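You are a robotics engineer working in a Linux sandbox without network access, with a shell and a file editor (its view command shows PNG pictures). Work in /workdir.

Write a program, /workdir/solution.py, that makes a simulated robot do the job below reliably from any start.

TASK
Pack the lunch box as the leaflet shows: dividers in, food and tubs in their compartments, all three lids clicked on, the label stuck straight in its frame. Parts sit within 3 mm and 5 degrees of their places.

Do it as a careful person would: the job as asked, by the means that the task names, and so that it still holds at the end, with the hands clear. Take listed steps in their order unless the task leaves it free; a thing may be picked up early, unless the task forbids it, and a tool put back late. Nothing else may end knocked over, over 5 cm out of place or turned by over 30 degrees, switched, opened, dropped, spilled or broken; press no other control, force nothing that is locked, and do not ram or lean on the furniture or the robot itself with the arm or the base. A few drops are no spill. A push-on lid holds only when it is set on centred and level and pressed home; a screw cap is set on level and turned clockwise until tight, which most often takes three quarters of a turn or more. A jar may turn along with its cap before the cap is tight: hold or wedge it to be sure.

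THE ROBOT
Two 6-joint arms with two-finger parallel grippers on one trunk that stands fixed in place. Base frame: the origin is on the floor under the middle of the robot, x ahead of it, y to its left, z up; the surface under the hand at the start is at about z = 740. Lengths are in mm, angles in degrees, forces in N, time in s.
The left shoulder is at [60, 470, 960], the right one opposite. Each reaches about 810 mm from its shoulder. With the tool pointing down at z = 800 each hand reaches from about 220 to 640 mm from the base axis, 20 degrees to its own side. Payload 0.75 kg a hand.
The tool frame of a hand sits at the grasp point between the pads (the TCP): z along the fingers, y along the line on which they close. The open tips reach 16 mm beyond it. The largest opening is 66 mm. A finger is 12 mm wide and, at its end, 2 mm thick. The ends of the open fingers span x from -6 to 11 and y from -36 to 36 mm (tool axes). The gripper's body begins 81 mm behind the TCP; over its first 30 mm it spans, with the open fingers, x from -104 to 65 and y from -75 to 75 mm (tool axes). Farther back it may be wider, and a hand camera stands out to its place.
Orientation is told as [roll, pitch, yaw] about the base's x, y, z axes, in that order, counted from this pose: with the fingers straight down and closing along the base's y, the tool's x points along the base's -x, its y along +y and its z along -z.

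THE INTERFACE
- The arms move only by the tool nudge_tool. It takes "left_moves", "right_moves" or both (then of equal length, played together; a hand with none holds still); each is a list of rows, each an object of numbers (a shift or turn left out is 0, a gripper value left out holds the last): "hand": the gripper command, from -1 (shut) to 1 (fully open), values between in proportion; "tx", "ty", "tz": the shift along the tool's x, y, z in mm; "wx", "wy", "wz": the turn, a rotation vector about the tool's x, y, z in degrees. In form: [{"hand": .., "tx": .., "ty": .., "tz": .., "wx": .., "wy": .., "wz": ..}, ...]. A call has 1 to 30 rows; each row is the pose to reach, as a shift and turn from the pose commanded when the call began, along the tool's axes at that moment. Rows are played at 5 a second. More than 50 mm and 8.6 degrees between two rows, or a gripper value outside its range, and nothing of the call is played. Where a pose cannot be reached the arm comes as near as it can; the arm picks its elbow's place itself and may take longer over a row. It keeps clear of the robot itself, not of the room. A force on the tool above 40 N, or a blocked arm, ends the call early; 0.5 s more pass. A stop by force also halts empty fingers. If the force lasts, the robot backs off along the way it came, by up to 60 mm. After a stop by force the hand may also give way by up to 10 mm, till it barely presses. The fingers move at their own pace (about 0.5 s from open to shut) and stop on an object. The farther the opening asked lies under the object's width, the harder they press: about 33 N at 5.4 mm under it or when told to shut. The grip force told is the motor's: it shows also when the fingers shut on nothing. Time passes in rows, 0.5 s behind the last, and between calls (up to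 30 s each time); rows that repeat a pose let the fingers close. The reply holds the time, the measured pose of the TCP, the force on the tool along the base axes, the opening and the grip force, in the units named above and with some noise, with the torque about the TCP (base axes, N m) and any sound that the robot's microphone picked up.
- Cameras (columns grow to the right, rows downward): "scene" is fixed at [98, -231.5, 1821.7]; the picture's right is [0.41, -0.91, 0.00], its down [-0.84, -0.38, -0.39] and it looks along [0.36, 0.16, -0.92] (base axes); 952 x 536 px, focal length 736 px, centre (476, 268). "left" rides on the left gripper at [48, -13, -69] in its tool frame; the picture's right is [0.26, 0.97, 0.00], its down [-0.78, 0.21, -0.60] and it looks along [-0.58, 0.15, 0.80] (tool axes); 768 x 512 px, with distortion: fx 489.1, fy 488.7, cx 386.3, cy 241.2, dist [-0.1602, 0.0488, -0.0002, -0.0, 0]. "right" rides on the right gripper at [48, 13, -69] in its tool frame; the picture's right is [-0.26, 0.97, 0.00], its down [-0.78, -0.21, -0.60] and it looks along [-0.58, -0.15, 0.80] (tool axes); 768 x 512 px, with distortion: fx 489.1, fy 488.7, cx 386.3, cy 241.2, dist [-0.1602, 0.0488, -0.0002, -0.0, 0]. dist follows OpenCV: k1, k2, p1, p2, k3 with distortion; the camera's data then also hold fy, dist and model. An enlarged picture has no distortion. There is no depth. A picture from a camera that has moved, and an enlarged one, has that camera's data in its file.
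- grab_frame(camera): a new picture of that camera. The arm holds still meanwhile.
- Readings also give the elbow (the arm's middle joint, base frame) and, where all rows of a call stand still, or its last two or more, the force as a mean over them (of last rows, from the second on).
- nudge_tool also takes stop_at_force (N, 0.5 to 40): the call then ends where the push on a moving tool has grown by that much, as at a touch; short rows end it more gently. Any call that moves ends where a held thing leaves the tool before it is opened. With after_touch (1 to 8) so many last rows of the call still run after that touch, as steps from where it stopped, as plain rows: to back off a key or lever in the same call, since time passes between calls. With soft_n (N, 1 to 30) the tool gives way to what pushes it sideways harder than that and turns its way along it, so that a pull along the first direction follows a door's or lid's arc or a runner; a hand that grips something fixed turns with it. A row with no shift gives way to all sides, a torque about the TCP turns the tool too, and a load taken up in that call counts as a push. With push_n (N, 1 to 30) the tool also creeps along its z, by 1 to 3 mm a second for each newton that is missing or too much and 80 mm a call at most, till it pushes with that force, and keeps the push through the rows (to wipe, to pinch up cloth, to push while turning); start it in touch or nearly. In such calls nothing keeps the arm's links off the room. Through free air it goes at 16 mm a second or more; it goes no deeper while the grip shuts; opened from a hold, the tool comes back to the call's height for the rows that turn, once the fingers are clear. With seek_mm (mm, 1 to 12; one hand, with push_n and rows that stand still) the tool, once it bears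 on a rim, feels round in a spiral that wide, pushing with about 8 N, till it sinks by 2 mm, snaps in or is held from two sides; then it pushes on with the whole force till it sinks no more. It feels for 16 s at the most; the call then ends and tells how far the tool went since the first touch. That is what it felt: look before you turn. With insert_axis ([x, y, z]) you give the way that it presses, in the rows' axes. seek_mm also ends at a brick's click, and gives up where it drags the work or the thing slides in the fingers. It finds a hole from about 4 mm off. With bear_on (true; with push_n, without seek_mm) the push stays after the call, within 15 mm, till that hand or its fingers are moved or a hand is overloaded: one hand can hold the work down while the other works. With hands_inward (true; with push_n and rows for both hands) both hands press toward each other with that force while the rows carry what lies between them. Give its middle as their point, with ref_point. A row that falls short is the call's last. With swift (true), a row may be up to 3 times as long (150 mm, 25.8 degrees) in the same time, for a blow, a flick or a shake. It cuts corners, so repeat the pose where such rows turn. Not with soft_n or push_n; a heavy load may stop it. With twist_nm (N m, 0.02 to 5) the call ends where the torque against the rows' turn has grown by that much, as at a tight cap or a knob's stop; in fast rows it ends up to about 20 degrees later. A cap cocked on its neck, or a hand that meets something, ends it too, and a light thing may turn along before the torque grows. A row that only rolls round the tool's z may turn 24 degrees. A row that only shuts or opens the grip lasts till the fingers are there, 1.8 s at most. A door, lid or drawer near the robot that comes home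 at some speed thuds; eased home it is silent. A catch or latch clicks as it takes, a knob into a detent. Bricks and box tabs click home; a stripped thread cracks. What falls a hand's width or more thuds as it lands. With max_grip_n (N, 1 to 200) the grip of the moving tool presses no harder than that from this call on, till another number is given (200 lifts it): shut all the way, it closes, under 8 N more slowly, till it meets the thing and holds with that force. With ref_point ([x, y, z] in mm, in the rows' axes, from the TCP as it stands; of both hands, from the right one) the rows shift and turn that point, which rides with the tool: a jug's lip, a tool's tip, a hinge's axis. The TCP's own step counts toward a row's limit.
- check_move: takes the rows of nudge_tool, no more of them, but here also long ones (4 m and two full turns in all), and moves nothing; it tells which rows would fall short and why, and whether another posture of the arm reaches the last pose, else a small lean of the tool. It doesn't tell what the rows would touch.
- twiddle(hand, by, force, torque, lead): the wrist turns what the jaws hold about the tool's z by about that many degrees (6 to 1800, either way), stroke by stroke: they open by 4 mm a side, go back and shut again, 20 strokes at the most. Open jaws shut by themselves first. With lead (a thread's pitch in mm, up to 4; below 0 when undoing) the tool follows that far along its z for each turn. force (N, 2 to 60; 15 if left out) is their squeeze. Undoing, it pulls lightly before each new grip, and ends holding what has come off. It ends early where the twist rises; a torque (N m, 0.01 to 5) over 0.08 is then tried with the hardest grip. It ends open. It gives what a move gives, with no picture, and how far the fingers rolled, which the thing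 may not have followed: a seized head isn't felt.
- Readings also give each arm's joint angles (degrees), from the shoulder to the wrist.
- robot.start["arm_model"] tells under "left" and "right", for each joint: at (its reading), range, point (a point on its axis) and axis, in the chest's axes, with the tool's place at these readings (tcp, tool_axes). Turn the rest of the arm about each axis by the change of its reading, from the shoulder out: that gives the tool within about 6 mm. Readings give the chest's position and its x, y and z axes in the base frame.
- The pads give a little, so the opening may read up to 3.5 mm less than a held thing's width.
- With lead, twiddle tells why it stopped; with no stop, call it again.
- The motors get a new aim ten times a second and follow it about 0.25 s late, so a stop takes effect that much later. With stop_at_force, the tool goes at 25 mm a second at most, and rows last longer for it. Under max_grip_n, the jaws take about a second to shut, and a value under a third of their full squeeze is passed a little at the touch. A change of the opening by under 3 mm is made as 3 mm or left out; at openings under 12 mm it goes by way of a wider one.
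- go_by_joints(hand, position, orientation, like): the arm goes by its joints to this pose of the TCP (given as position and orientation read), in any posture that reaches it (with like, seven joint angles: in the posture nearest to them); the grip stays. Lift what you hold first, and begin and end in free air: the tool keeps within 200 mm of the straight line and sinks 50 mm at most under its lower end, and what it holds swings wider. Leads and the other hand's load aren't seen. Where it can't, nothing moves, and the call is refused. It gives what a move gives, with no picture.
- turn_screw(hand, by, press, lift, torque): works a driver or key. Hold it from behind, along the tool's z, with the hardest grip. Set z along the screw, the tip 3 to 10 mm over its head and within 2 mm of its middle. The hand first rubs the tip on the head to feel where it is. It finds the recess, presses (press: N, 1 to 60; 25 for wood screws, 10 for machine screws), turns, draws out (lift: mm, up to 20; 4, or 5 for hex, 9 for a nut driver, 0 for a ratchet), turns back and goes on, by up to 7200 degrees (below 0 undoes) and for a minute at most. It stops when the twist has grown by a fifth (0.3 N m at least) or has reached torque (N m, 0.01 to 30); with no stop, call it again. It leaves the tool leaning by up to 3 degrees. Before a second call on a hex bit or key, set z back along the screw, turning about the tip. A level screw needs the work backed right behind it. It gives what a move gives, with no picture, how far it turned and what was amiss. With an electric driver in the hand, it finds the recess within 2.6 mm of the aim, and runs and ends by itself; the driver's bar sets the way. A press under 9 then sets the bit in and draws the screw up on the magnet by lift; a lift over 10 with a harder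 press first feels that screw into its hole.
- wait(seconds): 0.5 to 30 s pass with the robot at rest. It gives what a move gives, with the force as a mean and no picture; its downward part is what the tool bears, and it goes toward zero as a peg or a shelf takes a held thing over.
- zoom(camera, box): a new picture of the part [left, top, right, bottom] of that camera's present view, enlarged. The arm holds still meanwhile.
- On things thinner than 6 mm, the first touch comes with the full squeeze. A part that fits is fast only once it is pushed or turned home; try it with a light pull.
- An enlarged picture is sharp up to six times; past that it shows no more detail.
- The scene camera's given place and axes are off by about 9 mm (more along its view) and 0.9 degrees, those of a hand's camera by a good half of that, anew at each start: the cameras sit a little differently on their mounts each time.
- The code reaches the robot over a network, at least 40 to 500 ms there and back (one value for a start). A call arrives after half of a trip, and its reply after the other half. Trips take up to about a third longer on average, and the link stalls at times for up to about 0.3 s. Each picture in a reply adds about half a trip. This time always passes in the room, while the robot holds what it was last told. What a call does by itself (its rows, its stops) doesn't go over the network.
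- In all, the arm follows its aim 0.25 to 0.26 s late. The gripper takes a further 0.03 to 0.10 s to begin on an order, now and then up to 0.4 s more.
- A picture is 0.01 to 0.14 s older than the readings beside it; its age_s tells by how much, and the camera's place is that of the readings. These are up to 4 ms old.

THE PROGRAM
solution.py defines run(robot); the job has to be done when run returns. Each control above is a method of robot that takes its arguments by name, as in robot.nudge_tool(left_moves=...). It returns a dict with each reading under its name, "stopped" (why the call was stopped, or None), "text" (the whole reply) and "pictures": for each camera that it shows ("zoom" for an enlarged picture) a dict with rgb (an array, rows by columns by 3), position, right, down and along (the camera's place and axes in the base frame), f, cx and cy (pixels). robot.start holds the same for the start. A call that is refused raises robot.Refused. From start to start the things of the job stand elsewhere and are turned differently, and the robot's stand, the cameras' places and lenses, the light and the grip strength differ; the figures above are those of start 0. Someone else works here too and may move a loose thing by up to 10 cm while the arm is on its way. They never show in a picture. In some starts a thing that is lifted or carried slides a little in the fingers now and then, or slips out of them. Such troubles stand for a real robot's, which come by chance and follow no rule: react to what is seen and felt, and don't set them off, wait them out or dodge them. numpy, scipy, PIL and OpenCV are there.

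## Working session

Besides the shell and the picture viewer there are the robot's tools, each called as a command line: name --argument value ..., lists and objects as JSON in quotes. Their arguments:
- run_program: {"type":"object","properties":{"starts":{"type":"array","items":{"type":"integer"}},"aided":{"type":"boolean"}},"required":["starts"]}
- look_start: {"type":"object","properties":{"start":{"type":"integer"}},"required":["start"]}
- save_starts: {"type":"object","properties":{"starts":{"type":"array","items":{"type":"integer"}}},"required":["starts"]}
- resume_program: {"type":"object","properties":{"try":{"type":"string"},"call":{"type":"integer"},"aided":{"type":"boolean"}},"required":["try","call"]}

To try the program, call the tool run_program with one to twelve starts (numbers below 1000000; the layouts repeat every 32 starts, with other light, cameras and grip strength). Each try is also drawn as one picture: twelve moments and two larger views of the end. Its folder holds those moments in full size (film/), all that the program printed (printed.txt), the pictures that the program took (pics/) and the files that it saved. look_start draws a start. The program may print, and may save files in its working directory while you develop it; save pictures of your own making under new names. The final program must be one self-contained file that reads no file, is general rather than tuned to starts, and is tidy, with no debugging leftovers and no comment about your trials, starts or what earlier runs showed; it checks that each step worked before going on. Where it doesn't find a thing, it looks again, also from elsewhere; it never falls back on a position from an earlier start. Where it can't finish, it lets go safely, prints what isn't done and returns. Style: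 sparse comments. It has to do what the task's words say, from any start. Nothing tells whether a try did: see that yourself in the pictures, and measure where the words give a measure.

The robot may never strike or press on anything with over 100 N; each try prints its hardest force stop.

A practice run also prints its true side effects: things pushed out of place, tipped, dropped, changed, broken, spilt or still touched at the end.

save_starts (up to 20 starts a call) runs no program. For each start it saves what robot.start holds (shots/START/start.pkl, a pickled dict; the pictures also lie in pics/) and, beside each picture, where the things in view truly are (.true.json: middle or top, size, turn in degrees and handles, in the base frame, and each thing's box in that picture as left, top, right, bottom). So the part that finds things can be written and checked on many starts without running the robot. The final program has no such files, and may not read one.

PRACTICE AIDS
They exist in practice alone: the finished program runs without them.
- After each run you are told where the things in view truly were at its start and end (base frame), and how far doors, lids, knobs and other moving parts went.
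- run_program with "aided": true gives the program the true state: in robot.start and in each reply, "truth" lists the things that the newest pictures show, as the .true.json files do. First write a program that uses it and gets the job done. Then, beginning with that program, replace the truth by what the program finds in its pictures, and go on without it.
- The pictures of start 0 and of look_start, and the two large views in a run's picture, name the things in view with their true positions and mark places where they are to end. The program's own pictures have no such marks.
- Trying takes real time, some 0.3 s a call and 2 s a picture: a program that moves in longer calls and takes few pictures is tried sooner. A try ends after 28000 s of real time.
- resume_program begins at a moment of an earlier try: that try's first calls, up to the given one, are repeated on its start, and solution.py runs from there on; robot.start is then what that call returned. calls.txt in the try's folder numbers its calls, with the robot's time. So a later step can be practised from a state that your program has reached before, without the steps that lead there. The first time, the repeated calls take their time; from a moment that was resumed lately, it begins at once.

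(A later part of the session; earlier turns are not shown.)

```bash
cd /workdir && cat src/30_calib.py src/40_things.py
```

```text
# ---------------------------------------------------------------- calibration

BOX = np.array([123.0, 88.5, 50.0])
RIM = rectangle(BOX[0], BOX[1], BOX[2], 12, 4)
RIM_LINE = frame_marks(BOX[0] - 0.3, BOX[1] - 0.3, BOX[2], 12, 4)


def finger_outline():
    """The edges of the open fingers' last 30 mm that the hand's camera sees against the room, in tool axes."""
    parts, y = [], OPENING / 2
    for s in (-1, 1):
        parts.append(segment([-2.15, s * (y + 0.27), 14], [-11.27, s * (y + 2.71), -12], [-1, 0, 0], 2))
        parts.append(segment([0, s * (y + 0.08), 16], [5, s * (y + 0.08), 16.42], [0, 0, 1], 1))
        parts.append(segment([8.88, s * (y + 2.39), 14], [14.18, s * (y + 13.9), -12], [0.3, s, 0], 2))
    return joined(parts)


def signed_distance(mask):
    mask = mask.astype(np.uint8)
    return cv2.distanceTransform(1 - mask, cv2.DIST_L2, 5) - cv2.distanceTransform(mask, cv2.DIST_L2, 5)


def dark_mask(view):
    level = cv2.blur(view.rgb.max(2), (3, 3))
    return cv2.dilate((level < 0.27 * np.percentile(level, 80)).astype(np.uint8), np.ones((5, 5))) > 0


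def best_shifts(view, image, outline, reach, turn, count=1):
    """The poses of the camera that best lay an outline on the picture's edges, by trying all."""
    smooth = cv2.GaussianBlur(image, (0, 0), 3.5)
    clear = cv2.erode((~view.hidden).astype(np.uint8), np.ones((11, 11)), borderValue=0)
    clear[[0, -1]] = clear[:, [0, -1]] = 0
    grad = [cv2.Sobel(smooth, cv2.CV_32F, 1 - k, k) * clear for k in (0, 1)]
    cap = np.percentile(np.hypot(*grad), 98.5)
    shifts = np.array(list(itertools.product(np.arange(-reach, reach + 1, 4), repeat=2)))
    found = []
    for roll, ahead in itertools.product(np.arange(-turn, turn + 0.1, 1.5), np.array([-1.5, 0, 1.5]) * turn):
        pose = view.pose * Pose([0, 0, ahead], rz(roll))
        uv = view.project(outline[0], pose)
        normal = view.edges(image, outline, 1, 0, pose)[2]
        col, row = np.moveaxis(np.clip(np.round(uv + shifts[:, None]), 0, view.size - 1).astype(int), -1, 0)
        score = np.clip(-grad[0][row, col] * normal[:, 0] - grad[1][row, col] * normal[:, 1], -cap / 2, cap).sum(1)
        du, dv = np.degrees(shifts[score.argmax()] / view.f)
        found.append((score.max(), pose * Pose(R=rot([dv, -du, 0]))))
    return [pose for _, pose in sorted(found, key=lambda entry: -entry[0])[:count]]


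def fit_camera(view, image, outline, least, reaches, sigma):
    """The camera's pose from known edges: pose, information, points on an edge, points in sight."""
    start = view.pose
    x, info, hits, in_sight = fit_edges(
        [(view, image, least, lambda y: placed(start * start.nudged(y).inv(), outline))], sigma, reaches)
    return start.nudged(x), info, hits, in_sight


def rim_outline(box, eye):
    """The rim's outer edge, less the sides that are seen from outside and so have no clear edge."""
    rim = placed(box, RIM)
    return rim[:, ((eye - rim[0]) * rim[1]).sum(1) < 0]


def softened(info, shift, turn):
    """A square root of a pose's information, given that the pose itself is only known so well."""
    floor = np.diag(np.repeat([shift, turn], 3) ** 2)
    return np.linalg.cholesky(np.linalg.inv(np.linalg.inv(info + 1e-6 * np.eye(6)) + floor)).T


def table_tint(view, box):
    """The camera's colour cast, from the grey table round the box."""
    points = box(joined(rectangle(BOX[0] + d, BOX[1] + d, 0, 0, 4) for d in (20, 35, 50, 70))[0])
    uv = view.project(points[view.shows(points)])
    colours = np.column_stack([view.sample(view.rgb[..., k], uv) for k in range(3)])
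    colours = colours[(colours.max(1) > 0.45 * np.percentile(colours.max(1), 75)) & (colours.min(1) < 245)]
    tints = colours / colours.mean(1, keepdims=True)
    tint = np.median(tints, 0)
    for _ in range(4):
        distance = np.abs(tints - tint).max(1)
        tint = np.median(tints[distance <= np.percentile(distance, 50)], 0)
    return tint * view.white / np.mean(tint * view.white)


def sight_rim(view, box, reach=0, turn=0.0):
    """Where the camera is if the box stands as given: pose and information, or None."""
    outline, start, best = rim_outline(box, view.pose.p), view.pose, (0, None)
    for guess in best_shifts(view, view.grey, outline, reach, turn, 4) if reach else [start]:
        view.pose = guess
        view.pose = fit_camera(view, view.grey, outline, 3, (12, 6), [6, 6, 6, 1.2, 1.2, 1.2])[0]
        pose, info, hits, in_sight = fit_camera(view, view.grey, outline, 3, (4, 2), [15, 15, 15, 3, 3, 3])
        if hits > max(35, 0.75 * in_sight, best[0]):
            best = (hits, (pose, info))
    view.pose = start
    return best[1]


class Calibration:
    """Joint offsets, camera mounts and the box's pose, from pictures of the box's rim and of the fingers."""
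    ARM_SIGMA = [1.5, 0.3, 0.3, 2.5, 2.0, 3.0, 1.0, 6, 6, 6, 0.7, 0.7, 0.7]

    def __init__(self, arms, box):
        self.arms, self.box = arms, box
        self.first_box = box
        self.x = np.zeros(29)
        self.sightings, self.mounts, self.tints = {}, {}, {}

    def apply(self, x):
        for arm, part in zip(self.arms, (x[:13], x[13:26])):
            arm.offset = arm.calibrated = part[:6]
            arm.rise, arm.mount = part[6], arm.told_mount.nudged(part[7:])
        self.box = self.first_box.nudged(np.r_[x[26:28], 0, 0, 0, x[28]])

    def errors(self, x):
        self.apply(x)
        errors = []
        for (arm, _), (q, seen, axes, weight) in self.sightings.items():
            error = seen.to(self.box.inv() * arm.forward(q) * arm.mount)
            errors.append(weight @ np.r_[axes @ error[:3], axes @ error[3:]])
        return np.array(errors + [weight @ seen.to(arm.mount) for arm, (seen, weight) in self.mounts.items()])

    def update(self):
        self.x = solve(lambda x: self.errors(x).ravel(), self.x, 2 * self.ARM_SIGMA + [20, 20, 2], scale=3.0)[0]
        self.apply(self.x)

    def see_fingers(self, arm, pictures):
        """The fingers are what stays dark in all pictures."""
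        view, outline = View(pictures[0], arm.told_mount), finger_outline()
        level = np.max([picture["rgb"].max(2) for picture in pictures], 0).astype(np.float32)
        cut = 0.55 * np.percentile(level, 80)
        distance, sigma = signed_distance(cv2.blur(level, (3, 3)) < cut), [6, 6, 6, 0.7, 0.7, 0.7]
        x = np.zeros(6)
        for scale in (40.0, 10.0, 3.0):
            x = solve(lambda y: view.sample(distance, view.project(outline[0], arm.told_mount.nudged(y)), 0) / scale,
                      x, sigma, scale=1.0, rounds=8)[0]
        view.pose = arm.told_mount.nudged(x)
        pose, info, hits, _ = fit_camera(view, -np.minimum(level, 1.25 * cut), outline, 4, (5, 3, 2), sigma)
        if hits < 0.7 * outline.shape[1]:
            raise Failed("the %s hand's camera doesn't make out the fingers" % arm.side)
        self.mounts[arm] = (pose, softened(info, 0.1, 0.07))

    def see_box(self, arm, key, q, picture, reach, turn):
        view = View(picture, arm.forward(q) * arm.mount)
        view.hidden = dark_mask(view)
        seen = sight_rim(view, self.box, reach, turn)
        self.sightings.pop((arm, key), None)
        if seen:
            self.tints[arm, key] = table_tint(View(picture, seen[0]), self.box)
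            self.sightings[arm, key] = (q, self.box.inv() * seen[0], self.box.R, softened(4 * seen[1], 0.25, 0.08))

    def fit(self, arm, shots):
        """Returns how many of the pictures agree with the result."""
        self.see_fingers(arm, [picture for _, picture in shots])
        self.update()
        for reach, turn in ((108, 7.5), (40, 3.0), (0, 0)):
            for key, (q, picture) in enumerate(shots):
                self.see_box(arm, key, q, picture, reach, turn)
            self.update()
        tints = sorted((tint for key, tint in self.tints.items() if key[0] is arm), key=lambda tint: tint[0] / tint[2])
        arm.white = tints[len(tints) // 3] if tints else arm.white
        errors = np.linalg.norm(self.errors(self.x), axis=1)
        return sum(key[0] is arm and error < 12 for key, error in zip(self.sightings, errors))

    def stations(self, arm, count):
        """Postures that show the box and between them tell most about the arm."""
        def camera(q, x):
            return arm.told(q + x[:6]) * arm.told_mount.nudged(x[6:])

        options, target = [], self.box.p + UP * 40
        outward = bearing(target - arm.shoulder)
        for turn, pitch, roll, distance in itertools.product((-120, -80, -40, 0, 40, 80, 120), (-35, -15, 5, 25),
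                                                             (-22, 0, 22), (230, 300, 380, 450)):
            R = rz(outward + turn) @ ry(pitch) @ rx(roll) @ DOWNWARD
            sight = R @ arm.told_mount.R @ unit([0, -0.2, 1])
            tool = Pose(target - distance * sight - R @ arm.told_mount.p, R)
            q = arm.joints(tool, None, 20, 12)
            if q is None or q[4] < 25 or tool.p[2] < TABLE + 150 or tool.p[0] > self.box.p[0] + 90:
                continue
            if sight[2] > -0.56 or norm(tool.p[:2] - arm.shoulder[:2]) < 200:
                continue
            base = camera(q, np.zeros(12))
            J = np.column_stack([base.to(camera(q, step)) / 0.01 for step in 0.01 * np.eye(12)])
            options.append((q, J * np.repeat([1, 4], 3)[:, None] * 230 / distance))
        info, chosen = np.diag(1 / np.delete(self.ARM_SIGMA, 6) ** 2), []
        for _ in range(min(count, len(options))):
            best = max(range(len(options)), key=lambda k: np.linalg.slogdet(info + options[k][1].T @ options[k][1])[1])
            q, J = options.pop(best)
            info += J.T @ J
            chosen.append(q)
        return sorted(chosen, key=lambda q: q[5])

    def run(self, arm, count=7):
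        shots = []
        for q in self.stations(arm, count):
            arm.swing(q, gap=OPENING)
            if not shots:
                arm.feel_play()
            arm.relax()
            picture = arm.picture()
            shots.append((arm.q, picture))
        return self.fit(arm, shots) >= count - 2


def find_box(view):
    """The box in a wide view: an evenly bright rectangle of its size with darker ground all round."""
    step = 3.0
    top, seen, grid = view.flat(view.grey, (430, -100), (330, 480), TABLE + BOX[2], step)
    top = np.log(top + 5)
    ground = np.median(top[seen & (top > np.percentile(top[seen], 45))])
    rough = np.abs(top - cv2.medianBlur(top, 5))
    top = np.clip(top - ground, -0.1, 0.45)
    offsets = np.stack(np.meshgrid(*[np.arange(-56, 57) * step] * 2, 0, indexing="ij"), -1)[:, :, 0]
    best = (-np.inf, None)
    for yaw in range(-135, 45, 3):
        beyond = (np.abs(offsets @ rz(yaw))[..., :2] - BOX[:2]).max(-1)
        inner, band, outer = (np.float32(m / m.sum()) for m in
                              (beyond < -25, (beyond < 0) & (beyond >= -9), (beyond > 3) & (beyond < 20)))
        score = cv2.filter2D(top, -1, (inner + band) / 2 - outer) - 12 * cv2.filter2D(rough, -1, inner)
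        if score.max() > best[0]:
            best = (score.max(), standing(*grid.reshape(-1, 3)[score.argmax(), :2], TABLE, yaw))
    return best[1] if best[0] > 0.05 else None


# ---------------------------------------------------------------- things

FLOOR = 4.0
TRAY = np.array([144.0, 84.5, 12.0])
LYING = np.array([6.0, 6.0, 0.01, 0.01, 0.01, 8.0])


def block(xs, ys, zs):
    return np.array(list(itertools.product(xs, ys, zs)), float)


def turned(*rings):
    return np.vstack([circle(radius, z, 48)[0] for radius, z in rings])


def lump(a, b, height, power, upright):
    """A superellipsoid."""
    ring = circle(1, 0, 48)[0]
    ring = ring / (np.abs(ring) ** power).sum(1, keepdims=True) ** (1 / power) * [a, b, 0]
    return np.vstack([ring * (1 - abs(t) ** upright) ** (1 / upright) + UP * (1 + t) * height / 2
                      for t in np.sin(np.linspace(-1.45, 1.45, 13))])


def silhouette(hull, eye, step):
    """The outline of a convex body, seen from a place."""
    middle = hull.mean(0)
    sight = unit(middle - eye)
    side = unit(np.cross(sight, [0.3, 0.9, 0.1]))
    flat = (hull - eye) @ np.array([side, np.cross(sight, side)]).T * (norm(middle - eye) / ((hull - eye) @ sight))[:, None]
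    order = cv2.convexHull(np.float32(flat), returnPoints=False).ravel()
    order = np.r_[order, order[0]]
    way = np.r_[0, np.cumsum(np.linalg.norm(np.diff(flat[order], axis=0), axis=1))]
    marks = np.arange(step / 2, way[-1], step)
    points = np.column_stack([np.interp(marks, way, hull[order, k]) for k in range(3)])
    along = unit(np.diff(hull[order], axis=0))[np.searchsorted(way, marks) - 1]
    outward = unit(np.cross(along, points - eye))
    outward *= np.sign(((points - middle) * outward).sum(1))[:, None]
    return np.stack([points, outward, np.cross(unit(points - eye), outward)])


class Kind:
    """A convex shape that stands on its origin and is gripped across its y.

    colour: red against the table's brightness, green over red and blue over red, then how far each of these and its
    mottling may stray. channels: the mix of colours in which it
    is brighter than its ground, by at least contrast. marks: edges to use in place of its silhouette. rough: how far
    its true outline strays, in mm. width: the opening that the fingers read on it.
    """

    def __init__(self, name, hull, colour=None, channels=(0, 0, -1), contrast=0.2, marks=None, rough=1.0,
                 round=False, squeeze=200.0, hold=14.0, width=2.0):
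        self.name, self.hull, self.colour, self.channels, self.contrast = name, hull, colour, channels, contrast
        self.marks, self.rough, self.round, self.squeeze, self.hold = marks, rough, round, squeeze, hold
        self.half, self.height = np.ptp(hull[:, :2], axis=0) / 2, hull[:, 2].max()
        self.corner = 0.0 if len(hull) == 8 else self.half[1] * (1.0 if round else 0.6)
        self.level = self.height / 2 if marks is None else marks[0, 0, 2]
        self.boxed, self.width = self, width

    def outline(self, pose, eye):
        """In the thing's own axes."""
        if self.marks is not None:
            return self.marks
        return silhouette(self.hull, pose.inv()(eye), 1.0 + self.half[0] / 60)

    def image(self, rgb, brightness):
        return rgb @ np.float32(self.channels) / np.float32(brightness * self.contrast)

    def likeness(self, view, pose):
        """How well the colour at a pose suits this kind, from 0 to 1."""
        ring = circle(1, 0, 16)[0] * np.r_[self.half, 0]
        points = pose(np.vstack([ring * part for part in (0.5, 0.6, 0.7)]) + UP * 0.85 * self.height)
        uv = view.project(points[view.shows(points)])
        if self.colour is None or len(uv) < 8:
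            return float(self.colour is None)
        colours = np.array([view.sample(view.rgb[..., k], uv) for k in range(3)]) + 3
        r, g, b = np.median(colours, 1)
        mottle = np.divide(*np.percentile(colours.sum(0), (85, 15)))
        miss = np.log(np.array([r / view.brightness, g / r, b / r, mottle]) / (*self.colour[0], 1)) / self.colour[1]
        return float(np.exp(-0.5 * miss @ miss))


class Divider(Kind):
    """Known by its bright top face and its ends."""

    def __init__(self, name, length):
        a = length / 2
        super().__init__(name, block((-a, a), (-1.5, 1.5), (0, 40)), ((0.6, 0.39, 0.23), (0.6, 0.35, 0.6, 9)), (1, -1, 0),
                         0.1, rectangle(a, 1.5, 40, 0.7, 2.5), hold=28)

    def outline(self, pose, eye):
        sides = silhouette(self.hull, pose.inv()(eye), 1.5)
        return joined([self.marks, sides[:, (np.abs(sides[0, :, 0]) > self.half[0] - 0.01) & (sides[0, :, 2] > 5)]])


class Crumbed(Kind):
    """Known by how vivid it is, which its shadow doesn't change."""

    def image(self, rgb, brightness):
        return vividness(rgb, 2, brightness) / 0.25


class Glazed(Kind):
    """Known by its upper half, since the lower one mirrors the ground."""

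    def outline(self, pose, eye):
        return silhouette(self.hull[self.hull[:, 2] > 0.51 * self.height], pose.inv()(eye), 1.5)


class ClearLid(Kind):
    """From afar a bright disc in a dark skirt. From close by its edges are bright or dark by what they mirror."""

    def outline(self, pose, eye):
        return joined([self.marks, silhouette(self.hull * 0.965, pose.inv()(eye), 1.5) * [[[1]], [[-1]], [[1]]]])

    def traced(self, view, pose):
        """The pose nearby at which the outline best runs along edges of either kind, or None."""
        down, across = np.gradient(cv2.GaussianBlur(self.image(view.rgb, view.brightness), (0, 0), 1.5))
        lines = np.dstack([down ** 2 - across ** 2, -2 * down * across]) / (down ** 2 + across ** 2 + 0.015)[..., None]
        lines = cv2.GaussianBlur(lines, (0, 0), 1.2) * ~view.hidden[..., None]
        points, _, along = placed(pose, self.outline(pose, view.pose.p))
        u, v = unit(view.project(points + along) - view.project(points)).T
        steps = np.arange(-12, 12.1, 0.75)
        shifts = block(steps, steps, range(-3, 4))
        met = cv2.remap(lines, np.float32(view.project(points + shifts[:, None])), None, cv2.INTER_LINEAR)
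        scores = (met * np.column_stack([u * u - v * v, 2 * u * v])).sum(2).mean(1)
        shift = shifts[scores.argmax()]
        dbg("      traced", shift, "%.2f of %.2f" % (scores.max(), view.shows(points + shift).mean()))
        return pose.shifted(shift * [1, 1, 0]) if scores.max() > 0.48 * max(0.4, view.shows(points + shift).mean()) else None


class Lidded(Kind):
    """A clear lid over the box, known by being cooler in colour than all round it."""

    def __init__(self, name, hull, hold):
        super().__init__(name, hull, rough=1.3, round=True, squeeze=12.0, hold=hold, width=55.2)
        self.level = self.height - 5.5

    def outline(self, pose, eye):
        return silhouette(self.hull[self.hull[:, 2] >= self.height - 11], pose.inv()(eye), 1.5)

    def image(self, rgb, brightness):
        return -vividness(rgb, 2, brightness) / 0.05


class Band(Kind):
    """The label's red band, without its lettering."""

    def image(self, rgb, brightness):
        return cv2.morphologyEx(vividness(rgb, 1, brightness), cv2.MORPH_CLOSE, np.ones((9, 9))).clip(0.15) / 0.25


def vividness(rgb, channel, brightness):
    return (rgb[..., 0] - rgb[..., channel]) / (rgb[..., 0] + rgb[..., channel] + np.float32(0.1 * brightness))


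LONG = Divider("long divider", 239)
SHORT = Divider("short divider", 170)
CROQUETTE = Crumbed("croquette", lump(34, 26.2, 28.5, 2.5, 2.8) + [0.6, -1.1, 0], ((1.11, 0.57, 0.19), (0.4, 0.25, 0.6, 2)),
                    rough=3, squeeze=4.0, width=43.2)
RIB = Glazed("rib", lump(31.1, 19.4, 29, 4.7, 3.9) + [0.2, 0.2, 0], ((0.44, 0.53, 0.49), (0.5, 0.4, 0.5, 3)),
             rough=2, squeeze=4.0, width=36.0)
BITE = Crumbed("chicken bite", lump(17.9, 17.9, 27, 2, 2.7), ((0.82, 0.48, 0.21), (0.4, 0.25, 0.6, 2)),
               rough=3, round=True, squeeze=4.0, width=31.8)
ROLL = Kind("rice roll", turned((18.5, 0), (18.5, 22)), ((1.38, 1, 1), (0.3, 0.1, 0.12, 1.5)), (0, 0, 1),
            marks=circle(17.7, 22, 80), round=True, squeeze=4.0, hold=15, width=32.5)
RADISH = Kind("radish tub", turned((22, 0), (25, 30)), ((1.45, 1.05, 0.94), (0.3, 0.1, 0.2, 0.3)), (0, 1, -1), 0.08,
              circle(24.8, 30, 100), round=True, squeeze=8.0, hold=22, width=47.5)
SAUCE = Kind("sauce tub", RADISH.hull, ((0.64, 0.36, 0.28), (0.5, 0.35, 0.5, 1)), (1, -0.5, -0.5), 0.1,
             RADISH.marks, round=True, squeeze=8.0, hold=22, width=47.5)
TUB_LID = ClearLid("tub lid", turned((29, 0), (29, 11)), ((1.03, 1, 1), (0.25, 0.06, 0.08, 0.2)), (0.33, 0.34, 0.33), 0.03,
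                   circle(25.7, 10.5, 100), rough=1.3, round=True, squeeze=12.0, hold=7, width=55.2)
TUB_LID.boxed = Lidded("tub lid", TUB_LID.hull, TUB_LID.hold)
CAPPED_TUB = Lidded("closed tub", turned((22, 0), (29, 24), (29, 35)), 31)
BIG_LID = Kind("big lid", block((-127, 127), (-92.5, 92.5), (0, 12)), None, (0, 0.3, 0.7), 0.12, frame_marks(32.3, 42.3, 12),
               hold=20, width=13.1)
LABEL = Kind("label", block((-25, 25), (-35, 35), (0, 0.2)), ((1.43, 1, 1), (0.35, 0.12, 0.15, 9)), (1, 0, 0),
             marks=rectangle(25, 35, 0, 1.5, 1.5))
BAND = Band("band", block((-25, 25), (-8.55, 8.55), (0, 0.2)), marks=rectangle(25, 8.55, 0, 1, 1))
CLOSED_BOX = Kind("box", block((-127, 127), (-92.5, 92.5), (0, 53.5)), None, BIG_LID.channels, BIG_LID.contrast,
                  frame_marks(32.3, 42.3, 53.5))
LUNCH_BOX = Kind("box", block((-123, 123), (-88.5, 88.5), (0, 50)), None, (0.33, 0.34, 0.33), 0.12, RIM_LINE)


class Thing:
    """Its place is in the box's axes; so is its seat, once it lies in the box."""

    def __init__(self, kind, x=0.0, y=0.0, z=FLOOR, yaw=0.0):
        self.kind, self.place = kind, standing(x, y, z, yaw)
        self.box = self.seat = self.last = None
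        self.tries = self.placings = self.limit = 0

    @property
    def pose(self):
        return self.box.pose * self.seat if self.box else self.seat

    @property
    def slotted(self):
        return bool(self.box) and isinstance(self.kind, Divider)

    @property
    def look(self):
        return self.kind.boxed if self.box else self.kind

    def put(self, pose, box=None):
        self.box, self.seat = box, box.pose.inv() * pose if box else pose

    def lose(self, where=None):
        self.last = self.pose if where is None else Pose(where, (self.pose or self.last).R)
        self.put(None)

    def miss(self):
        """How far it lies from its place, in mm and in degrees."""
        if not self.box or self.slotted:
            return (0, 0) if self.box else (np.inf, np.inf)
        return norm((self.seat.p - self.place.p)[:2]), abs(wrap(self.seat.yaw - self.place.yaw, 180)) * (not self.kind.round)


def search(view, kind, centre, half, floor, yaw=0.0, turn=90.0, credit=0.0):
    """Likely poses of a thing that stands within a rectangle of the table, each with a score of at most 1."""
    step, found, eye = 1.5, [], view.pose.p
    half = np.broadcast_to(half, 2)
    counts = np.ceil(half / 90).astype(int)
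    tile = half / counts
    reach = int(norm(kind.half) / step) + 16
    yaws = [0] if kind.round else yaw + np.linspace(-turn, turn, 2 * int(turn * kind.half.max() / kind.rough / 130) + 3)
    image = kind.image(view.rgb, view.brightness)
    for index in itertools.product(*map(range, counts)):
        middle = np.r_[centre[:2] - half + (2 * np.array(index) + 1) * tile, floor + kind.level]
        top, seen, grid = view.flat(image, middle[:2], tile + reach * step, middle[2], step)
        seen = np.float32(cv2.erode(seen.view(np.uint8), np.ones((3, 3))))
        if not seen.any():
            continue
        blur = max(0.8, 0.6 * kind.rough)
        slope = np.stack(np.gradient(cv2.GaussianBlur(top, (0, 0), blur)))
        slope *= seen / (np.hypot(*slope) + 0.2 / blur)
        best, best_yaw = np.zeros(top.shape), np.zeros(top.shape)
        for angle in yaws:
            pose = standing(*middle[:2], floor, angle)
            outline = placed(pose, kind.outline(pose, eye))
            points, beside, ahead = (eye + (p - eye) * (middle[2] - eye[2]) / (p[:, 2:] - eye[2])
                                     for p in (outline[0], outline[0] + outline[1], outline[0] + outline[2]))
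            outward = np.cross(unit(ahead - points), UP)
            outward *= np.sign(((beside - points) * outward).sum(1))[:, None]
            ends = np.abs(outline[1] @ pose.R[:, 0]) > 0.5
            weight = (1 + ends * len(ends) / max(1, ends.sum()) * isinstance(kind, Divider))
            kernel = np.zeros((3, 2 * reach + 1, 2 * reach + 1), np.float32)
            cells = tuple(np.clip(np.round((points - middle)[:, :2] / step).astype(int) + reach, 0, 2 * reach).T)
            for layer, values in zip(kernel, (-outward[:, 0], -outward[:, 1], 1)):
                np.add.at(layer, cells, values * weight / weight.sum())
            score = sum(cv2.filter2D(slope[k], -1, kernel[k]) for k in (0, 1))
            score /= np.sqrt(np.maximum(cv2.filter2D(seen, -1, kernel[2]), 0.2))
            best_yaw[score > best] = angle
            best = np.maximum(best, score)
        peaks = (best == cv2.dilate(best, np.ones((7, 7)))) & (best > 0.15)
        for i, j in np.argwhere(peaks[reach:-reach, reach:-reach]) + reach:
            pose = standing(*grid[i, j, :2], floor, best_yaw[i, j])
            found.append((best[i, j] * max(credit, kind.likeness(view, pose)) ** 0.5, pose))
    return sorted(found, key=lambda entry: -entry[0])


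def fit_pose(kind, pose, views, sigma=LYING, reach=5.0, pivot=None):
    """Lays a thing's outline on the pictures; sigma is in the axes of the pivot, or else the thing's own.

    Returns the pose, the share of the outline in sight that lies on an edge, and the share in sight.
    """
    pivot = pivot or pose
    rest = pivot.inv() * pose

    def moved(x):
        return pivot * Pose(x[:3], rot(x[3:6])) * rest

    def grown(outline, x):
        return placed(moved(x), np.stack([outline[0] + x[6] * outline[1], outline[1], outline[2]]))

    scale = max(view.pixels_per_mm(pose.p) for view in views)
    images = [cv2.GaussianBlur(kind.image(view.rgb, view.brightness), (0, 0), max(0.5, 0.2 * kind.rough * scale))
              for view in views]
    sigma = np.r_[sigma[:3], np.multiply(sigma[3:], 0.001 if kind.round else 1), 0.1 * kind.rough]
    x, least = np.zeros(7), 0.3 / max(1.0, 0.25 * kind.rough * scale)
    for mm in (reach, max(reach / 2, kind.rough), kind.rough, kind.rough):
        outlines = [kind.outline(moved(x), view.pose.p) for view in views]
        parts = [(view, image, least, lambda y, outline=outline: grown(outline, y))
                 for view, image, outline in zip(views, images, outlines)]
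        x, _, hits, in_sight = fit_edges(parts, sigma, [max(2.0, round(mm * scale))], x, max(0.6, 0.6 * (kind.rough - 1) * scale))
    dbg('      fit', kind.name, x, hits, in_sight) if globals().get('VERBOSE') else 0
    return moved(x), hits / max(in_sight, 10), in_sight / sum(outline.shape[1] for outline in outlines)
```

```bash
cd /workdir && cat src/50_plan.py src/60_cell.py
```

```text
# ---------------------------------------------------------------- room and grasps

PAD = np.array([3.0, 0.0, 11.0])
HAND_BODY = [((-32, 28), (-75, 75), (-105, -81)), ((-45, 40), (-45, 45), (-215, -105)), ((38, 62), (-25, 25), (-84, -60)),
             ((-104, -45), (-24, 24), (-135, -97))]


def finger(gap, side, depths):
    return np.vstack([block(np.linspace(-1.45 - 0.35 * t, 8.47 + 0.2 * t, 4),
                            side * (gap / 2 + np.array([0.094 * t, 1.5 + 0.44 * min(t, 58)])), [16 - t]) for t in depths])


@functools.lru_cache(64)
def hand_points(gap):
    """Points on the hand's surface, in tool axes."""
    depths = np.r_[0:48:1.5, 48:98:7]
    body = [block(*(np.linspace(a, b, int((b - a) / 25) + 2) for a, b in part)) for part in HAND_BODY]
    return np.vstack([finger(gap, 1, depths), finger(gap, -1, depths)] + body)


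def arm_parts(arm, q):
    """The arm as convex bodies."""
    tool, q = arm.forward(q), q + arm.offset
    elbow = arm.shoulder + arm.upper * (rz(arm.sense * q[0]) @ ry(q[1] + arm.crook))[:, 2]
    cube = block(*[(-38, 38)] * 3)
    return ([tool(finger(arm.width, side, np.arange(0, 98, 4))) for side in (1, -1)]
            + [tool(np.vstack([block((-15, 0, 21), side * (arm.width / 2 + np.array([0.08 * (16 - z), 16, 31])), [z])
                               for z in (-30, -55, -81)])) for side in (1, -1)]
            + [tool(block(*part)) for part in HAND_BODY]
            + [np.vstack([elbow + cube, end + cube]) for end in (arm.shoulder, tool([0, 0, -arm.hand]))])


class Solid:
    """A block that stands on the origin of its pose; corner rounds its upright edges and bevel its level ones."""

    def __init__(self, pose, a, b, height, corner=0.0, bevel=0.0):
        self.pose, self.half = pose * Pose([0, 0, height / 2]), np.array([a, b, height / 2])
        self.corner, self.bevel = corner, bevel

    def distance(self, points):
        d = np.abs((points - self.pose.p) @ self.pose.R) - self.half + [self.corner, self.corner, self.bevel]
        out = np.maximum(d, 0)
        flat = np.hypot(out[..., 0], out[..., 1]) + np.minimum(d[..., :2].max(-1), 0) - self.corner + self.bevel
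        return np.hypot(np.maximum(flat, 0), out[..., 2]) + np.minimum(np.maximum(flat, d[..., 2]), 0) - self.bevel

    def corners(self):
        return self.pose(block(*[(-h, h) for h in self.half]))


PLATFORM = Solid(standing(-124, 0, 0), 300, 650, 862)


def solid_of(kind, pose):
    return Solid(pose, *kind.half, kind.height, kind.corner, 11.0 * (kind.rough > 1.5))


def walls(pose, a, b, height, thickness):
    return ([Solid(pose * Pose([s * (a - thickness / 2), 0, 0]), thickness / 2, b, height) for s in (1, -1)]
            + [Solid(pose * Pose([0, s * (b - thickness / 2), 0]), a, thickness / 2, height) for s in (1, -1)])


def clearance(poses, points, solids, most=30.0):
    """For each pose, how near its points come to any of the solids."""
    cloud = np.array([pose(points) for pose in poses])
    least = np.full(len(poses), most)
    for solid in solids:
        extent = np.abs(solid.pose.R) @ solid.half + most
        low = cloud[..., 2].min(0) < solid.pose.p[2] + extent[2]
        if low.any():
            near = (np.abs(cloud[:, low, :2] - solid.pose.p[:2]) < extent[:2]).all(-1).any(1)
            least[near] = np.minimum(least[near], solid.distance(cloud[near][:, low]).min(1))
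    return least


@functools.lru_cache(None)
def grasps(kind):
    """Tool poses in the thing's axes, each as (cost, on taking it, once it hangs in the fingers)."""
    spots, rolls, pitches = [(0, 0, 0, 0), (1.5, 0, 3, 0), (4, 0, 5.5, 0)], [0], range(-40, 41, 10)
    upright = kind in (LONG, SHORT)
    if kind in (TUB_LID, CAPPED_TUB, RADISH, SAUCE):
        spots, pitches = spots[:1 if kind.rough > 1 else 3], [*pitches, -35, 35, -45, 45]
    elif upright:
        spots = [(abs(x) / 25, x, 0, 0) for x in ((0, -40, 40) if kind is LONG else (-24, 24))]
        rolls, pitches = [0, -4, 4, -8, 8, -13, 13, -18, 18, -24, 24, -30, 30], range(-30, 31, 10)
    elif kind is BIG_LID:
        spots, pitches = [(0, x, 0, 90) for x in (-80, 80)], range(-30, 31, 10)
    elif kind.rough > 1.5:
        rolls = [0, -12, 12, -23, 23] if kind.round else [0, -6, 6]
    options = []
    for (cost, x, z, yaw), pitch, roll in itertools.product(spots, pitches, rolls):
        rise = abs(roll) / (5 if upright else 9) + min(abs(pitch) / 14, 2.1) * (kind is TUB_LID)
        taking = standing(x, 0, kind.hold + z + rise, yaw) * Pose(R=rx(roll) @ ry(pitch) @ DOWNWARD) * Pose(-PAD)
        hanging = standing(x, 0, kind.hold) * Pose(R=ry(pitch) @ DOWNWARD) * Pose(-PAD) if upright else taking
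        cost += (pitch / 15) ** 2 + abs(pitch) / 20 + abs(roll) * (1 if upright else (1 + z) / 8)
        options.append((cost, taking, hanging))
    return sorted(options, key=lambda entry: entry[0])


def turns(kind, pose):
    return [pose * Pose(R=rz(angle)) for angle in range(0, 360, 15 if kind.round else 180)]


def reach_cost(arm, tool, rise):
    """What speaks against a posture, and its joint angles; None where the tool can't be there and rise from it."""
    span = max(norm(tool.up(z)([0, 0, -arm.hand]) - arm.shoulder) for z in (0, rise))
    spare = arm.upper + arm.fore - span
    q = arm.joints(tool, None, 4, np.array([8, 1, 8, 8, 8, 8])) if 4 < spare < 385 else None
    if q is None or q[4] < 15:
        return None
    return max(0, 30 - spare) ** 2 / 120 + max(0, 70 - spare) / 25 + (q[5] / 140) ** 4 + (q[3] / 60) ** 2, q


def stances(arm, poses, grasp, points, solids, soft):
    """The poses of a thing at which this grasp is possible, as (cost, pose, joint angles)."""
    options = [(pose, reach_cost(arm, pose * grasp, TABLE + 65 - pose.p[2])) for pose in poses]
    options = [(pose, *found) for pose, found in options if found]
    if not options:
        return []
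    tools = [pose * grasp for pose, _, _ in options]
    room, far = clearance(tools, points, solids, 8.0), clearance(tools, points, soft, 15.0)
    return [(cost + 0.5 * max(0, 5 - r) ** 2 + (15 - f) / 10, pose, q)
            for (pose, cost, q), r, f in zip(options, room, far) if r > -0.7]


class Plan:
    """One arm takes a thing and sets it down at the pose end. The tool's poses are in the thing's axes."""

    def __init__(self, cost, arm, taking, hanging, end, gap):
        self.cost, self.arm, self.taking, self.hanging, self.end, self.gap = cost, arm, taking, hanging, end, gap


def grip_width(kind):
    """The opening at which the fingers touch a thing."""
    return 14.0 if kind is BIG_LID else min(2 * kind.half[1], kind.width + 3.5 - (kind.rough > 1.5))


def best_plan(arms, kind, start, end, solids, soft, margins=(7, 4.5), dislike=None):
    """The cheapest way to bring a thing from start to end; margins are the fingers' play on each side as they take it."""
    best, narrow = None, hand_points(min(OPENING, grip_width(kind) + 2))
    near = norm(start.p - end.p) < 15
    for (cost, taking, hanging), arm in itertools.product(grasps(kind), arms):
        if best and cost > best.cost:
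            break
        ends = [entry for entry in stances(arm, turns(kind, end), hanging, narrow, solids, soft)
                if not best or cost + entry[0] < best.cost]
        lean = 180 - hanging.tilt
        for extra, margin in enumerate(margins if ends else ()):
            gap = min(OPENING, grip_width(kind) + 2 * margin)
            low = max(0, 3.2 - taking(hand_points(gap))[:, 2].min())
            starts = stances(arm, turns(kind, start), taking, np.vstack([hand_points(gap), narrow]), solids, soft)
            for (a, first, p), (b, last, q) in itertools.product(starts, ends):
                total = cost + 1.5 * extra + 2 * low ** 2 + a + b + abs(p[5] - q[5]) / 120 * (1 + lean / 8)
                total += (dislike(arm, q) if dislike else 0) + 4 * (near and abs(p[5] - q[5]) > 12)
                if not best or total < best.cost:
                    turn = start.inv() * first
                    total += 3 * (kind in (CROQUETTE, RIB) and abs(wrap(last.yaw - turn.yaw - end.yaw)) > 90)
                    if not best or total < best.cost:
                        best = Plan(total, arm, turn * taking, turn * hanging, last * turn.inv(), gap)
            if starts and not low and min(entry[0] for entry in starts) < 1.5:
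                break
    return best


# ---------------------------------------------------------------- seeing and moving

# Where to look first: the middle and half size of a part of the table, counted from the box.
ZONES = [((235, 0), (115, 250), (LONG, SHORT)), ((-40, 365), (150, 195), (CROQUETTE, RIB, BITE, ROLL)),
         ((195, 210), (225, 135), (SAUCE, RADISH, TUB_LID)), ((215, 445), (205, 125), (SAUCE, RADISH, TUB_LID)),
         ((85, -295), (200, 120), (LABEL, BIG_LID))]
CARRY = TABLE + 64
FLOORS = {LONG: 6.0, SHORT: 6.0, CROQUETTE: FLOOR, RIB: FLOOR, BITE: FLOOR, ROLL: FLOOR, LABEL: 75.5}


class Cell:
    """The robot with its calibrated cameras, and what it knows of the things."""

    def __init__(self, robot, things):
        self.robot, self.things = robot, things
        self.right, self.left = self.arms = [Arm(robot, "right"), Arm(robot, "left")]
        self.scene_pose = told_pose(robot.start["pictures"]["scene"])
        self.scene_white = np.ones(3)
        self.wide = self.home = self.tray = None
        self.box = Thing(LUNCH_BOX)
        self.fixtures, self.leaflet = [], []

    def of_kind(self, *kinds):
        return [thing for thing in self.things if thing.kind in kinds]

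    def solids(self, *without):
        solids = self.fixtures + [PLATFORM]
        if self.box.kind is CLOSED_BOX:
            solids += [solid_of(CLOSED_BOX, self.box.pose)]
            solids += [Solid(self.box.pose * Pose([x, 0, CLOSED_BOX.height]), 7, 42, 16) for x in (-80, 80)]
        elif self.box.pose:
            solids += walls(self.box.pose, *BOX, 3)
        if self.tray:
            solids += walls(self.tray, *TRAY, 5)
        return solids + [solid_of(thing.kind, thing.pose) for thing in self.things if thing.pose and thing not in without]

    def route(self, arm, start, end, points, load):
        """A way by the joints that keeps these points of the tool clear of everything."""
        solids = self.solids(load) + [Solid(standing(0, 0, 0), 2000, 2000, TABLE)]
        if self.box.pose:
            solids.append(solid_of(LUNCH_BOX, self.box.pose))
        needed = clearance([arm.forward(start), arm.forward(end)], points, solids, 22.0).min() - 2
        for lift in (0, 1.5, 3, 5, 8, 12, 18, 26):
            path = arm.arc(start, end, lift)
            between = [(p + q) / 2 for p, q in zip([start] + path, path)]
            if clearance([arm.forward(q) for q in path + between], points, solids).min() >= needed:
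                break
        return path

    def aloft(self, arm, q, points, level):
        """The posture above q in which these points of the tool clear a level, drawn in as far as that takes."""
        pose = arm.forward(q)
        rise = level - pose(points)[:, 2].min()
        if rise < 3:
            return q
        inward = unit((arm.shoulder - pose.p) * [1, 1, 0])
        for back in range(0, 200, 3):
            high = arm.joints(pose.up(rise).shifted(inward * back), q, 2, 1)
            if high is not None:
                return high
        raise Failed("the %s hand can't rise" % arm.side)

    def travel(self, arm, goal, load=None, held=None, gap=None, level=CARRY):
        """Rises, goes by the joints and comes down on a pose or posture; held is the load's pose in tool axes."""
        end = arm.joints(goal, None, 1, 1) if isinstance(goal, Pose) else goal
        if end is None:
            raise Failed("the %s hand can't reach its place" % arm.side)
        points = hand_points(round(max(arm.gap, arm.width, gap or 0)))
        if load:
            points = np.vstack([points, held(surface(load.kind))])
        first, last = (self.aloft(arm, q, points, level) for q in (arm.q, end))
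        path = arm.line(arm.forward(first), 100) + self.route(arm, first, last, points, load)
        path += arm.line(arm.forward(end), 90, last) if last is not end else []
        if not arm.track(path, gap) or norm(arm.pose.p - arm.forward(end).p) > 18:
            raise Mishap("the %s hand was stopped on its way" % arm.side)

    def park(self, arm, posture=READY):
        arm.offset = arm.calibrated
        for _ in range(3):
            if np.abs(arm.q - posture).max() < 4:
                return
            try:
                self.travel(arm, posture, level=CARRY + 15)
            except Mishap as mishap:
                dbg("   mishap", mishap)
                continue

    def masked(self, view, own=None):
        for arm in self.arms:
            for part in arm_parts(arm, arm.q)[:4 if arm is own else None]:
                view.hide(part, 5 if own else 4 * view.pixels_per_mm(part[0]))
        if not own:
            dark = cv2.morphologyEx(np.uint8(view.rgb.max(2) < 0.62 * view.brightness), cv2.MORPH_CLOSE, np.ones((11, 11)))
            view.hidden &= cv2.dilate(dark, np.ones((7, 7))) > 0
        return view

    def covering(self, arm, q):
        """The share of the big lid's frame that the arm would hide from the scene camera."""
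        frame, covered = self.wide.project(self.box.pose.up(55)(BIG_LID.marks[0, ::12]), self.scene_pose), set()
        for part in arm_parts(arm, q):
            hull = cv2.convexHull(np.float32(self.wide.project(part, self.scene_pose)))
            covered |= {k for k, uv in enumerate(frame) if cv2.pointPolygonTest(hull, tuple(uv), False) > 0}
        return len(covered) / len(frame)

    def scene(self, centre=None, half=None):
        """The scene camera's view, enlarged round a place if one is given."""
        if centre is not None:
            a, b = np.broadcast_to(half, 2)
            uv = self.wide.project(block((-a, a), (-b, b), (0, 60)) + np.r_[centre[:2], TABLE], self.scene_pose)
            uv = np.clip(uv, 0, self.wide.size)
            if np.ptp(uv, axis=0).min() > 20:
                reply = self.robot.zoom(camera="scene", box=[int(v) for v in np.r_[uv.min(0), uv.max(0)]])
                view = View(reply["pictures"]["zoom"], self.scene_pose, self.scene_white)
                return self.masked(view)
        self.wide = View(self.robot.grab_frame(camera="scene")["pictures"]["scene"], self.scene_pose, self.scene_white)
        return self.masked(self.wide)

    def glance(self, arm):
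        picture = arm.picture()
        return self.masked(View(picture, arm.pose * arm.mount, arm.white), arm)

    def trimmed_glance(self, arm, *covers):
        """A glance, after which the arm's offsets suit its present posture by what it sees of the rim and the dividers."""
        view = self.glance(arm)
        blocked, start = view.hidden.copy(), view.pose
        for points in covers:
            view.hide(points, 10)
        red, grey = (cv2.GaussianBlur(image, (0, 0), 1.0) for image in
                     (vividness(view.rgb, 1, view.brightness) / 0.3, view.grey / (0.08 * view.brightness)))
        marks = [(grey, rim_outline(self.box.pose, start.p))]
        for thing in self.things:
            if thing.slotted:
                marks.append((red, placed(thing.pose, silhouette(thing.kind.hull, thing.pose.inv()(start.p), 3.0))))
            elif thing.box:
                view.hide(thing.pose(thing.kind.hull), 8)
        parts = [(view, image, 0.25, lambda y, outline=outline: placed(start * (arm.forward(arm.q + y) * arm.mount).inv(), outline))
                 for image, outline in marks]
        x, _, hits, in_sight = fit_edges(parts, [0.35, 0.25, 0.3, 0.7, 0.7, 0.7], (28, 14, 6, 3), slack=1.5)
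        dbg("   trim", arm.pose.to(arm.forward(arm.q + x)), hits, in_sight)
        if hits > max(25, 0.25 * in_sight):
            arm.offset = arm.offset + x
        view.pose, view.hidden = arm.pose * arm.mount, blocked
        return view

    def scene_on_box(self, box):
        """Where the scene camera is if the box stands as given, or None."""
        close = self.scene(box.p, 160).ridges(5, box.p)
        rim, sigma = placed(box, RIM_LINE), [9, 9, 16, 0.5, 0.5, 0.7]
        close.pose = best_shifts(close, close.grey, rim, 48, 3.0)[0]
        pose, _, hits, in_sight = fit_camera(close, close.grey, rim, 0.01, (12, 6, 3, 2, 2), sigma)
        dbg("   scene", self.scene_pose.to(pose), hits, in_sight)
        return pose if hits > 0.8 * max(in_sight, 200) else None

    def calibrate(self):
        for arm in self.arms:
            self.park(arm, ASIDE)
        for _ in range(4):
            box = find_box(self.scene())
            before = box and self.scene_on_box(box)
            if not before:
                continue
            self.scene_white = table_tint(self.wide, box)
            self.box.put(box)
            calibration, agreed = Calibration(self.arms, box), True
            for arm in self.arms:
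                agreed = calibration.run(arm) and agreed
                self.park(arm, ASIDE)
            dbg("calibration", calibration.x, np.linalg.norm(calibration.errors(calibration.x), axis=1), calibration.apply(calibration.x), [a.play for a in self.arms])
            after = self.scene_on_box(box)
            rim = box(RIM[0])
            if agreed and after and np.abs((before.inv()(rim) - after.inv()(rim))[:, :2]).max() < 1.5:
                self.box.put(calibration.box)
                self.home = calibration.box.p
                self.scene_pose = calibration.box * box.inv() * after
                return
        raise Failed("the cameras couldn't be calibrated on the box")

    def taken(self, kind, pose, by):
        """Whether another thing is known to stand there."""
        others = [thing for thing in self.things
                  if thing.pose and thing is not by and not thing.slotted and abs(thing.pose.p[2] - pose.p[2]) < 15]
        return by is not self.box and any(Solid(thing.pose, *thing.kind.half, 100, thing.kind.corner).distance(pose.p + 20 * UP)
                   < max(10, kind.half[1] / 3) for thing in others)

    def sight(self, view, thing, candidates):
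        """The first of a search's candidates that is free and fits the thing's outline, or None."""
        kind = thing.look
        for score, pose in candidates[:8]:
            if score > 0.22 and not self.taken(kind, pose, thing):
                pose, fitting, visible = fit_pose(kind, pose, [view], reach=2.5)
                dbg("      sight", kind.name, pose.p, "%.1f score %.2f fit %.2f vis %.2f like %.2f" % (pose.yaw, score, fitting, visible, kind.likeness(view, pose)), truth_of("", pose.p))
                if fitting > (0.8 if kind in (LUNCH_BOX, CLOSED_BOX, LABEL) else 0.3 + 0.3 / kind.rough ** 2) and visible > 0.2:
                    return pose
        return None

    def resight(self, view, thing, reach, turn):
        """Corrects the pose of a thing that stands about where it did. Returns whether it is seen."""
        view = view.ridges(5, thing.pose.p) if thing is self.box else view
        pose = self.sight(view, thing, [(1, thing.pose)]) if thing is self.box else None
        if not pose:
            pose = self.sight(view, thing, search(view, thing.look, thing.pose.p, reach, thing.pose.p[2], thing.pose.yaw, turn, 0.35))
        if pose:
            thing.put(Pose(pose.p, thing.pose.R) if thing.kind.round or not turn else pose, thing.box)
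        return bool(pose)

    def track_box(self):
        """A close view of the box; finds it anew if it has been moved."""
        for attempt in range(4):
            view = self.scene(self.box.pose.p, 105 + 35 * np.abs(self.box.pose.R[:2, 0]))
            if self.resight(view, self.box, 12, 4):
                return view
            for arm in self.arms * (attempt == 1):
                self.park(arm, ASIDE)
            self.resight(self.scene(self.box.pose.p, 260), self.box, 130, 50)
        raise Failed("the box isn't to be found")

    def floor_at(self, p):
        for pose, half in ((self.box.pose, BOX), (self.tray, TRAY)):
            if pose and (np.abs(pose.inv()(p))[:2] < half[:2]).all():
                return TABLE + FLOOR
        return TABLE

    def seek(self, view, thing, centre, half):
        """Looks for a lost thing in a view. Returns whether it is found."""
        kind = thing.kind
        floor = TABLE + FLOORS.get(kind, 0.0) * (kind in (LONG, SHORT, LABEL))
        pose = self.sight(view, thing, search(view, kind, centre, half, floor, thing.last.yaw if thing.last else -90))
        if not pose:
            return False
        sight = pose(UP * kind.level) - view.pose.p
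        pose = pose.shifted(sight * (max(floor, self.floor_at(pose.p)) - floor) / sight[2])
        inside = (np.abs(self.box.pose.inv()(pose.p))[:2] < BOX[:2]).all()
        thing.put(pose, self.box if inside else None)
        return True

    def find(self, thing):
        """Looks round where a thing was last seen and where its kind is laid out, then with the arms elsewhere."""
        areas = [(thing.last.p, np.array([130, 130]))] if thing.last else []
        areas += [(self.home[:2] + shift, np.add(half, 60)) for shift, half, kinds in ZONES if thing.kind in kinds]
        for posture in (READY, ASIDE):
            for arm in self.arms:
                self.park(arm, posture)
            for centre, half in areas:
                if self.seek(self.scene(centre, half + thing.kind.half[0]), thing, centre, half):
                    return
        raise Failed("the %s isn't to be found" % thing.kind.name)

    def update(self, thing):
        """Makes sure of where a loose thing and its neighbours stand."""
        centre = thing.pose.p
        view = self.scene(centre, 130)
        for other in self.things:
            if other.pose and not other.box and norm((other.pose.p - centre)[:2]) < 110:
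                if view.shows(other.pose(other.kind.hull)).mean() > 0.9 and not self.resight(view, other, 6, 4):
                    other.lose()
        for other in self.things:
            if not other.pose:
                self.find(other)

    def survey(self):
        for shift, half, kinds in ZONES:
            centre, half = self.home[:2] + shift, np.array(half, float)
            view = self.scene(centre, half + 25)
            for kind in kinds:
                missing = [thing for thing in self.of_kind(kind) if not thing.pose]
                candidates = missing and search(view, kind, centre, half, TABLE + FLOORS.get(kind, 0.0), -90,
                                                30 if isinstance(kind, Divider) else 90)
                for thing in missing:
                    thing.put(self.sight(view, thing, candidates))
        self.furnish()

    def furnish(self):
        """Places the tray, the rack, the leaflet and the dispenser by the things that they hold."""
        food = [thing.pose.p[:2] for thing in self.of_kind(CROQUETTE, RIB, BITE, ROLL) if thing.pose]
        if len(food) > 4:
            centre, size, angle = cv2.minAreaRect(np.float32(food))
            self.tray = standing(*centre, TABLE, angle + 90 * (size[0] < size[1]))
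        dividers = [thing.pose for thing in self.of_kind(LONG, SHORT) if thing.pose]
        if dividers:
            middle = np.mean([pose.p for pose in dividers], 0)
            self.fixtures.append(Solid(standing(*middle[:2], TABLE, dividers[0].yaw), 72, 50, 17))
            back = max(pose.p[0] for pose in dividers) + 60
            self.leaflet = [Solid(Pose([back, middle[1], TABLE], ry(15)) * Pose([50, 0, 0]), 50, 270, 320)]
        label = self.of_kind(LABEL)[0]
        if label.pose:
            if label.pose.R[0, 1] < 0:
                label.put(label.pose * Pose(R=rz(180)))
            self.fixtures.append(Solid(label.pose * Pose([0, 53, TABLE - label.pose.p[2]]), 59, 55, 75))


def surface(kind):
    """Points on a thing's surface."""
    if len(kind.hull) > 8:
        return kind.hull[::2]
    return block(*(np.linspace(-h, h, int(h / 8) + 2) for h in kind.half), (0, kind.height))
```

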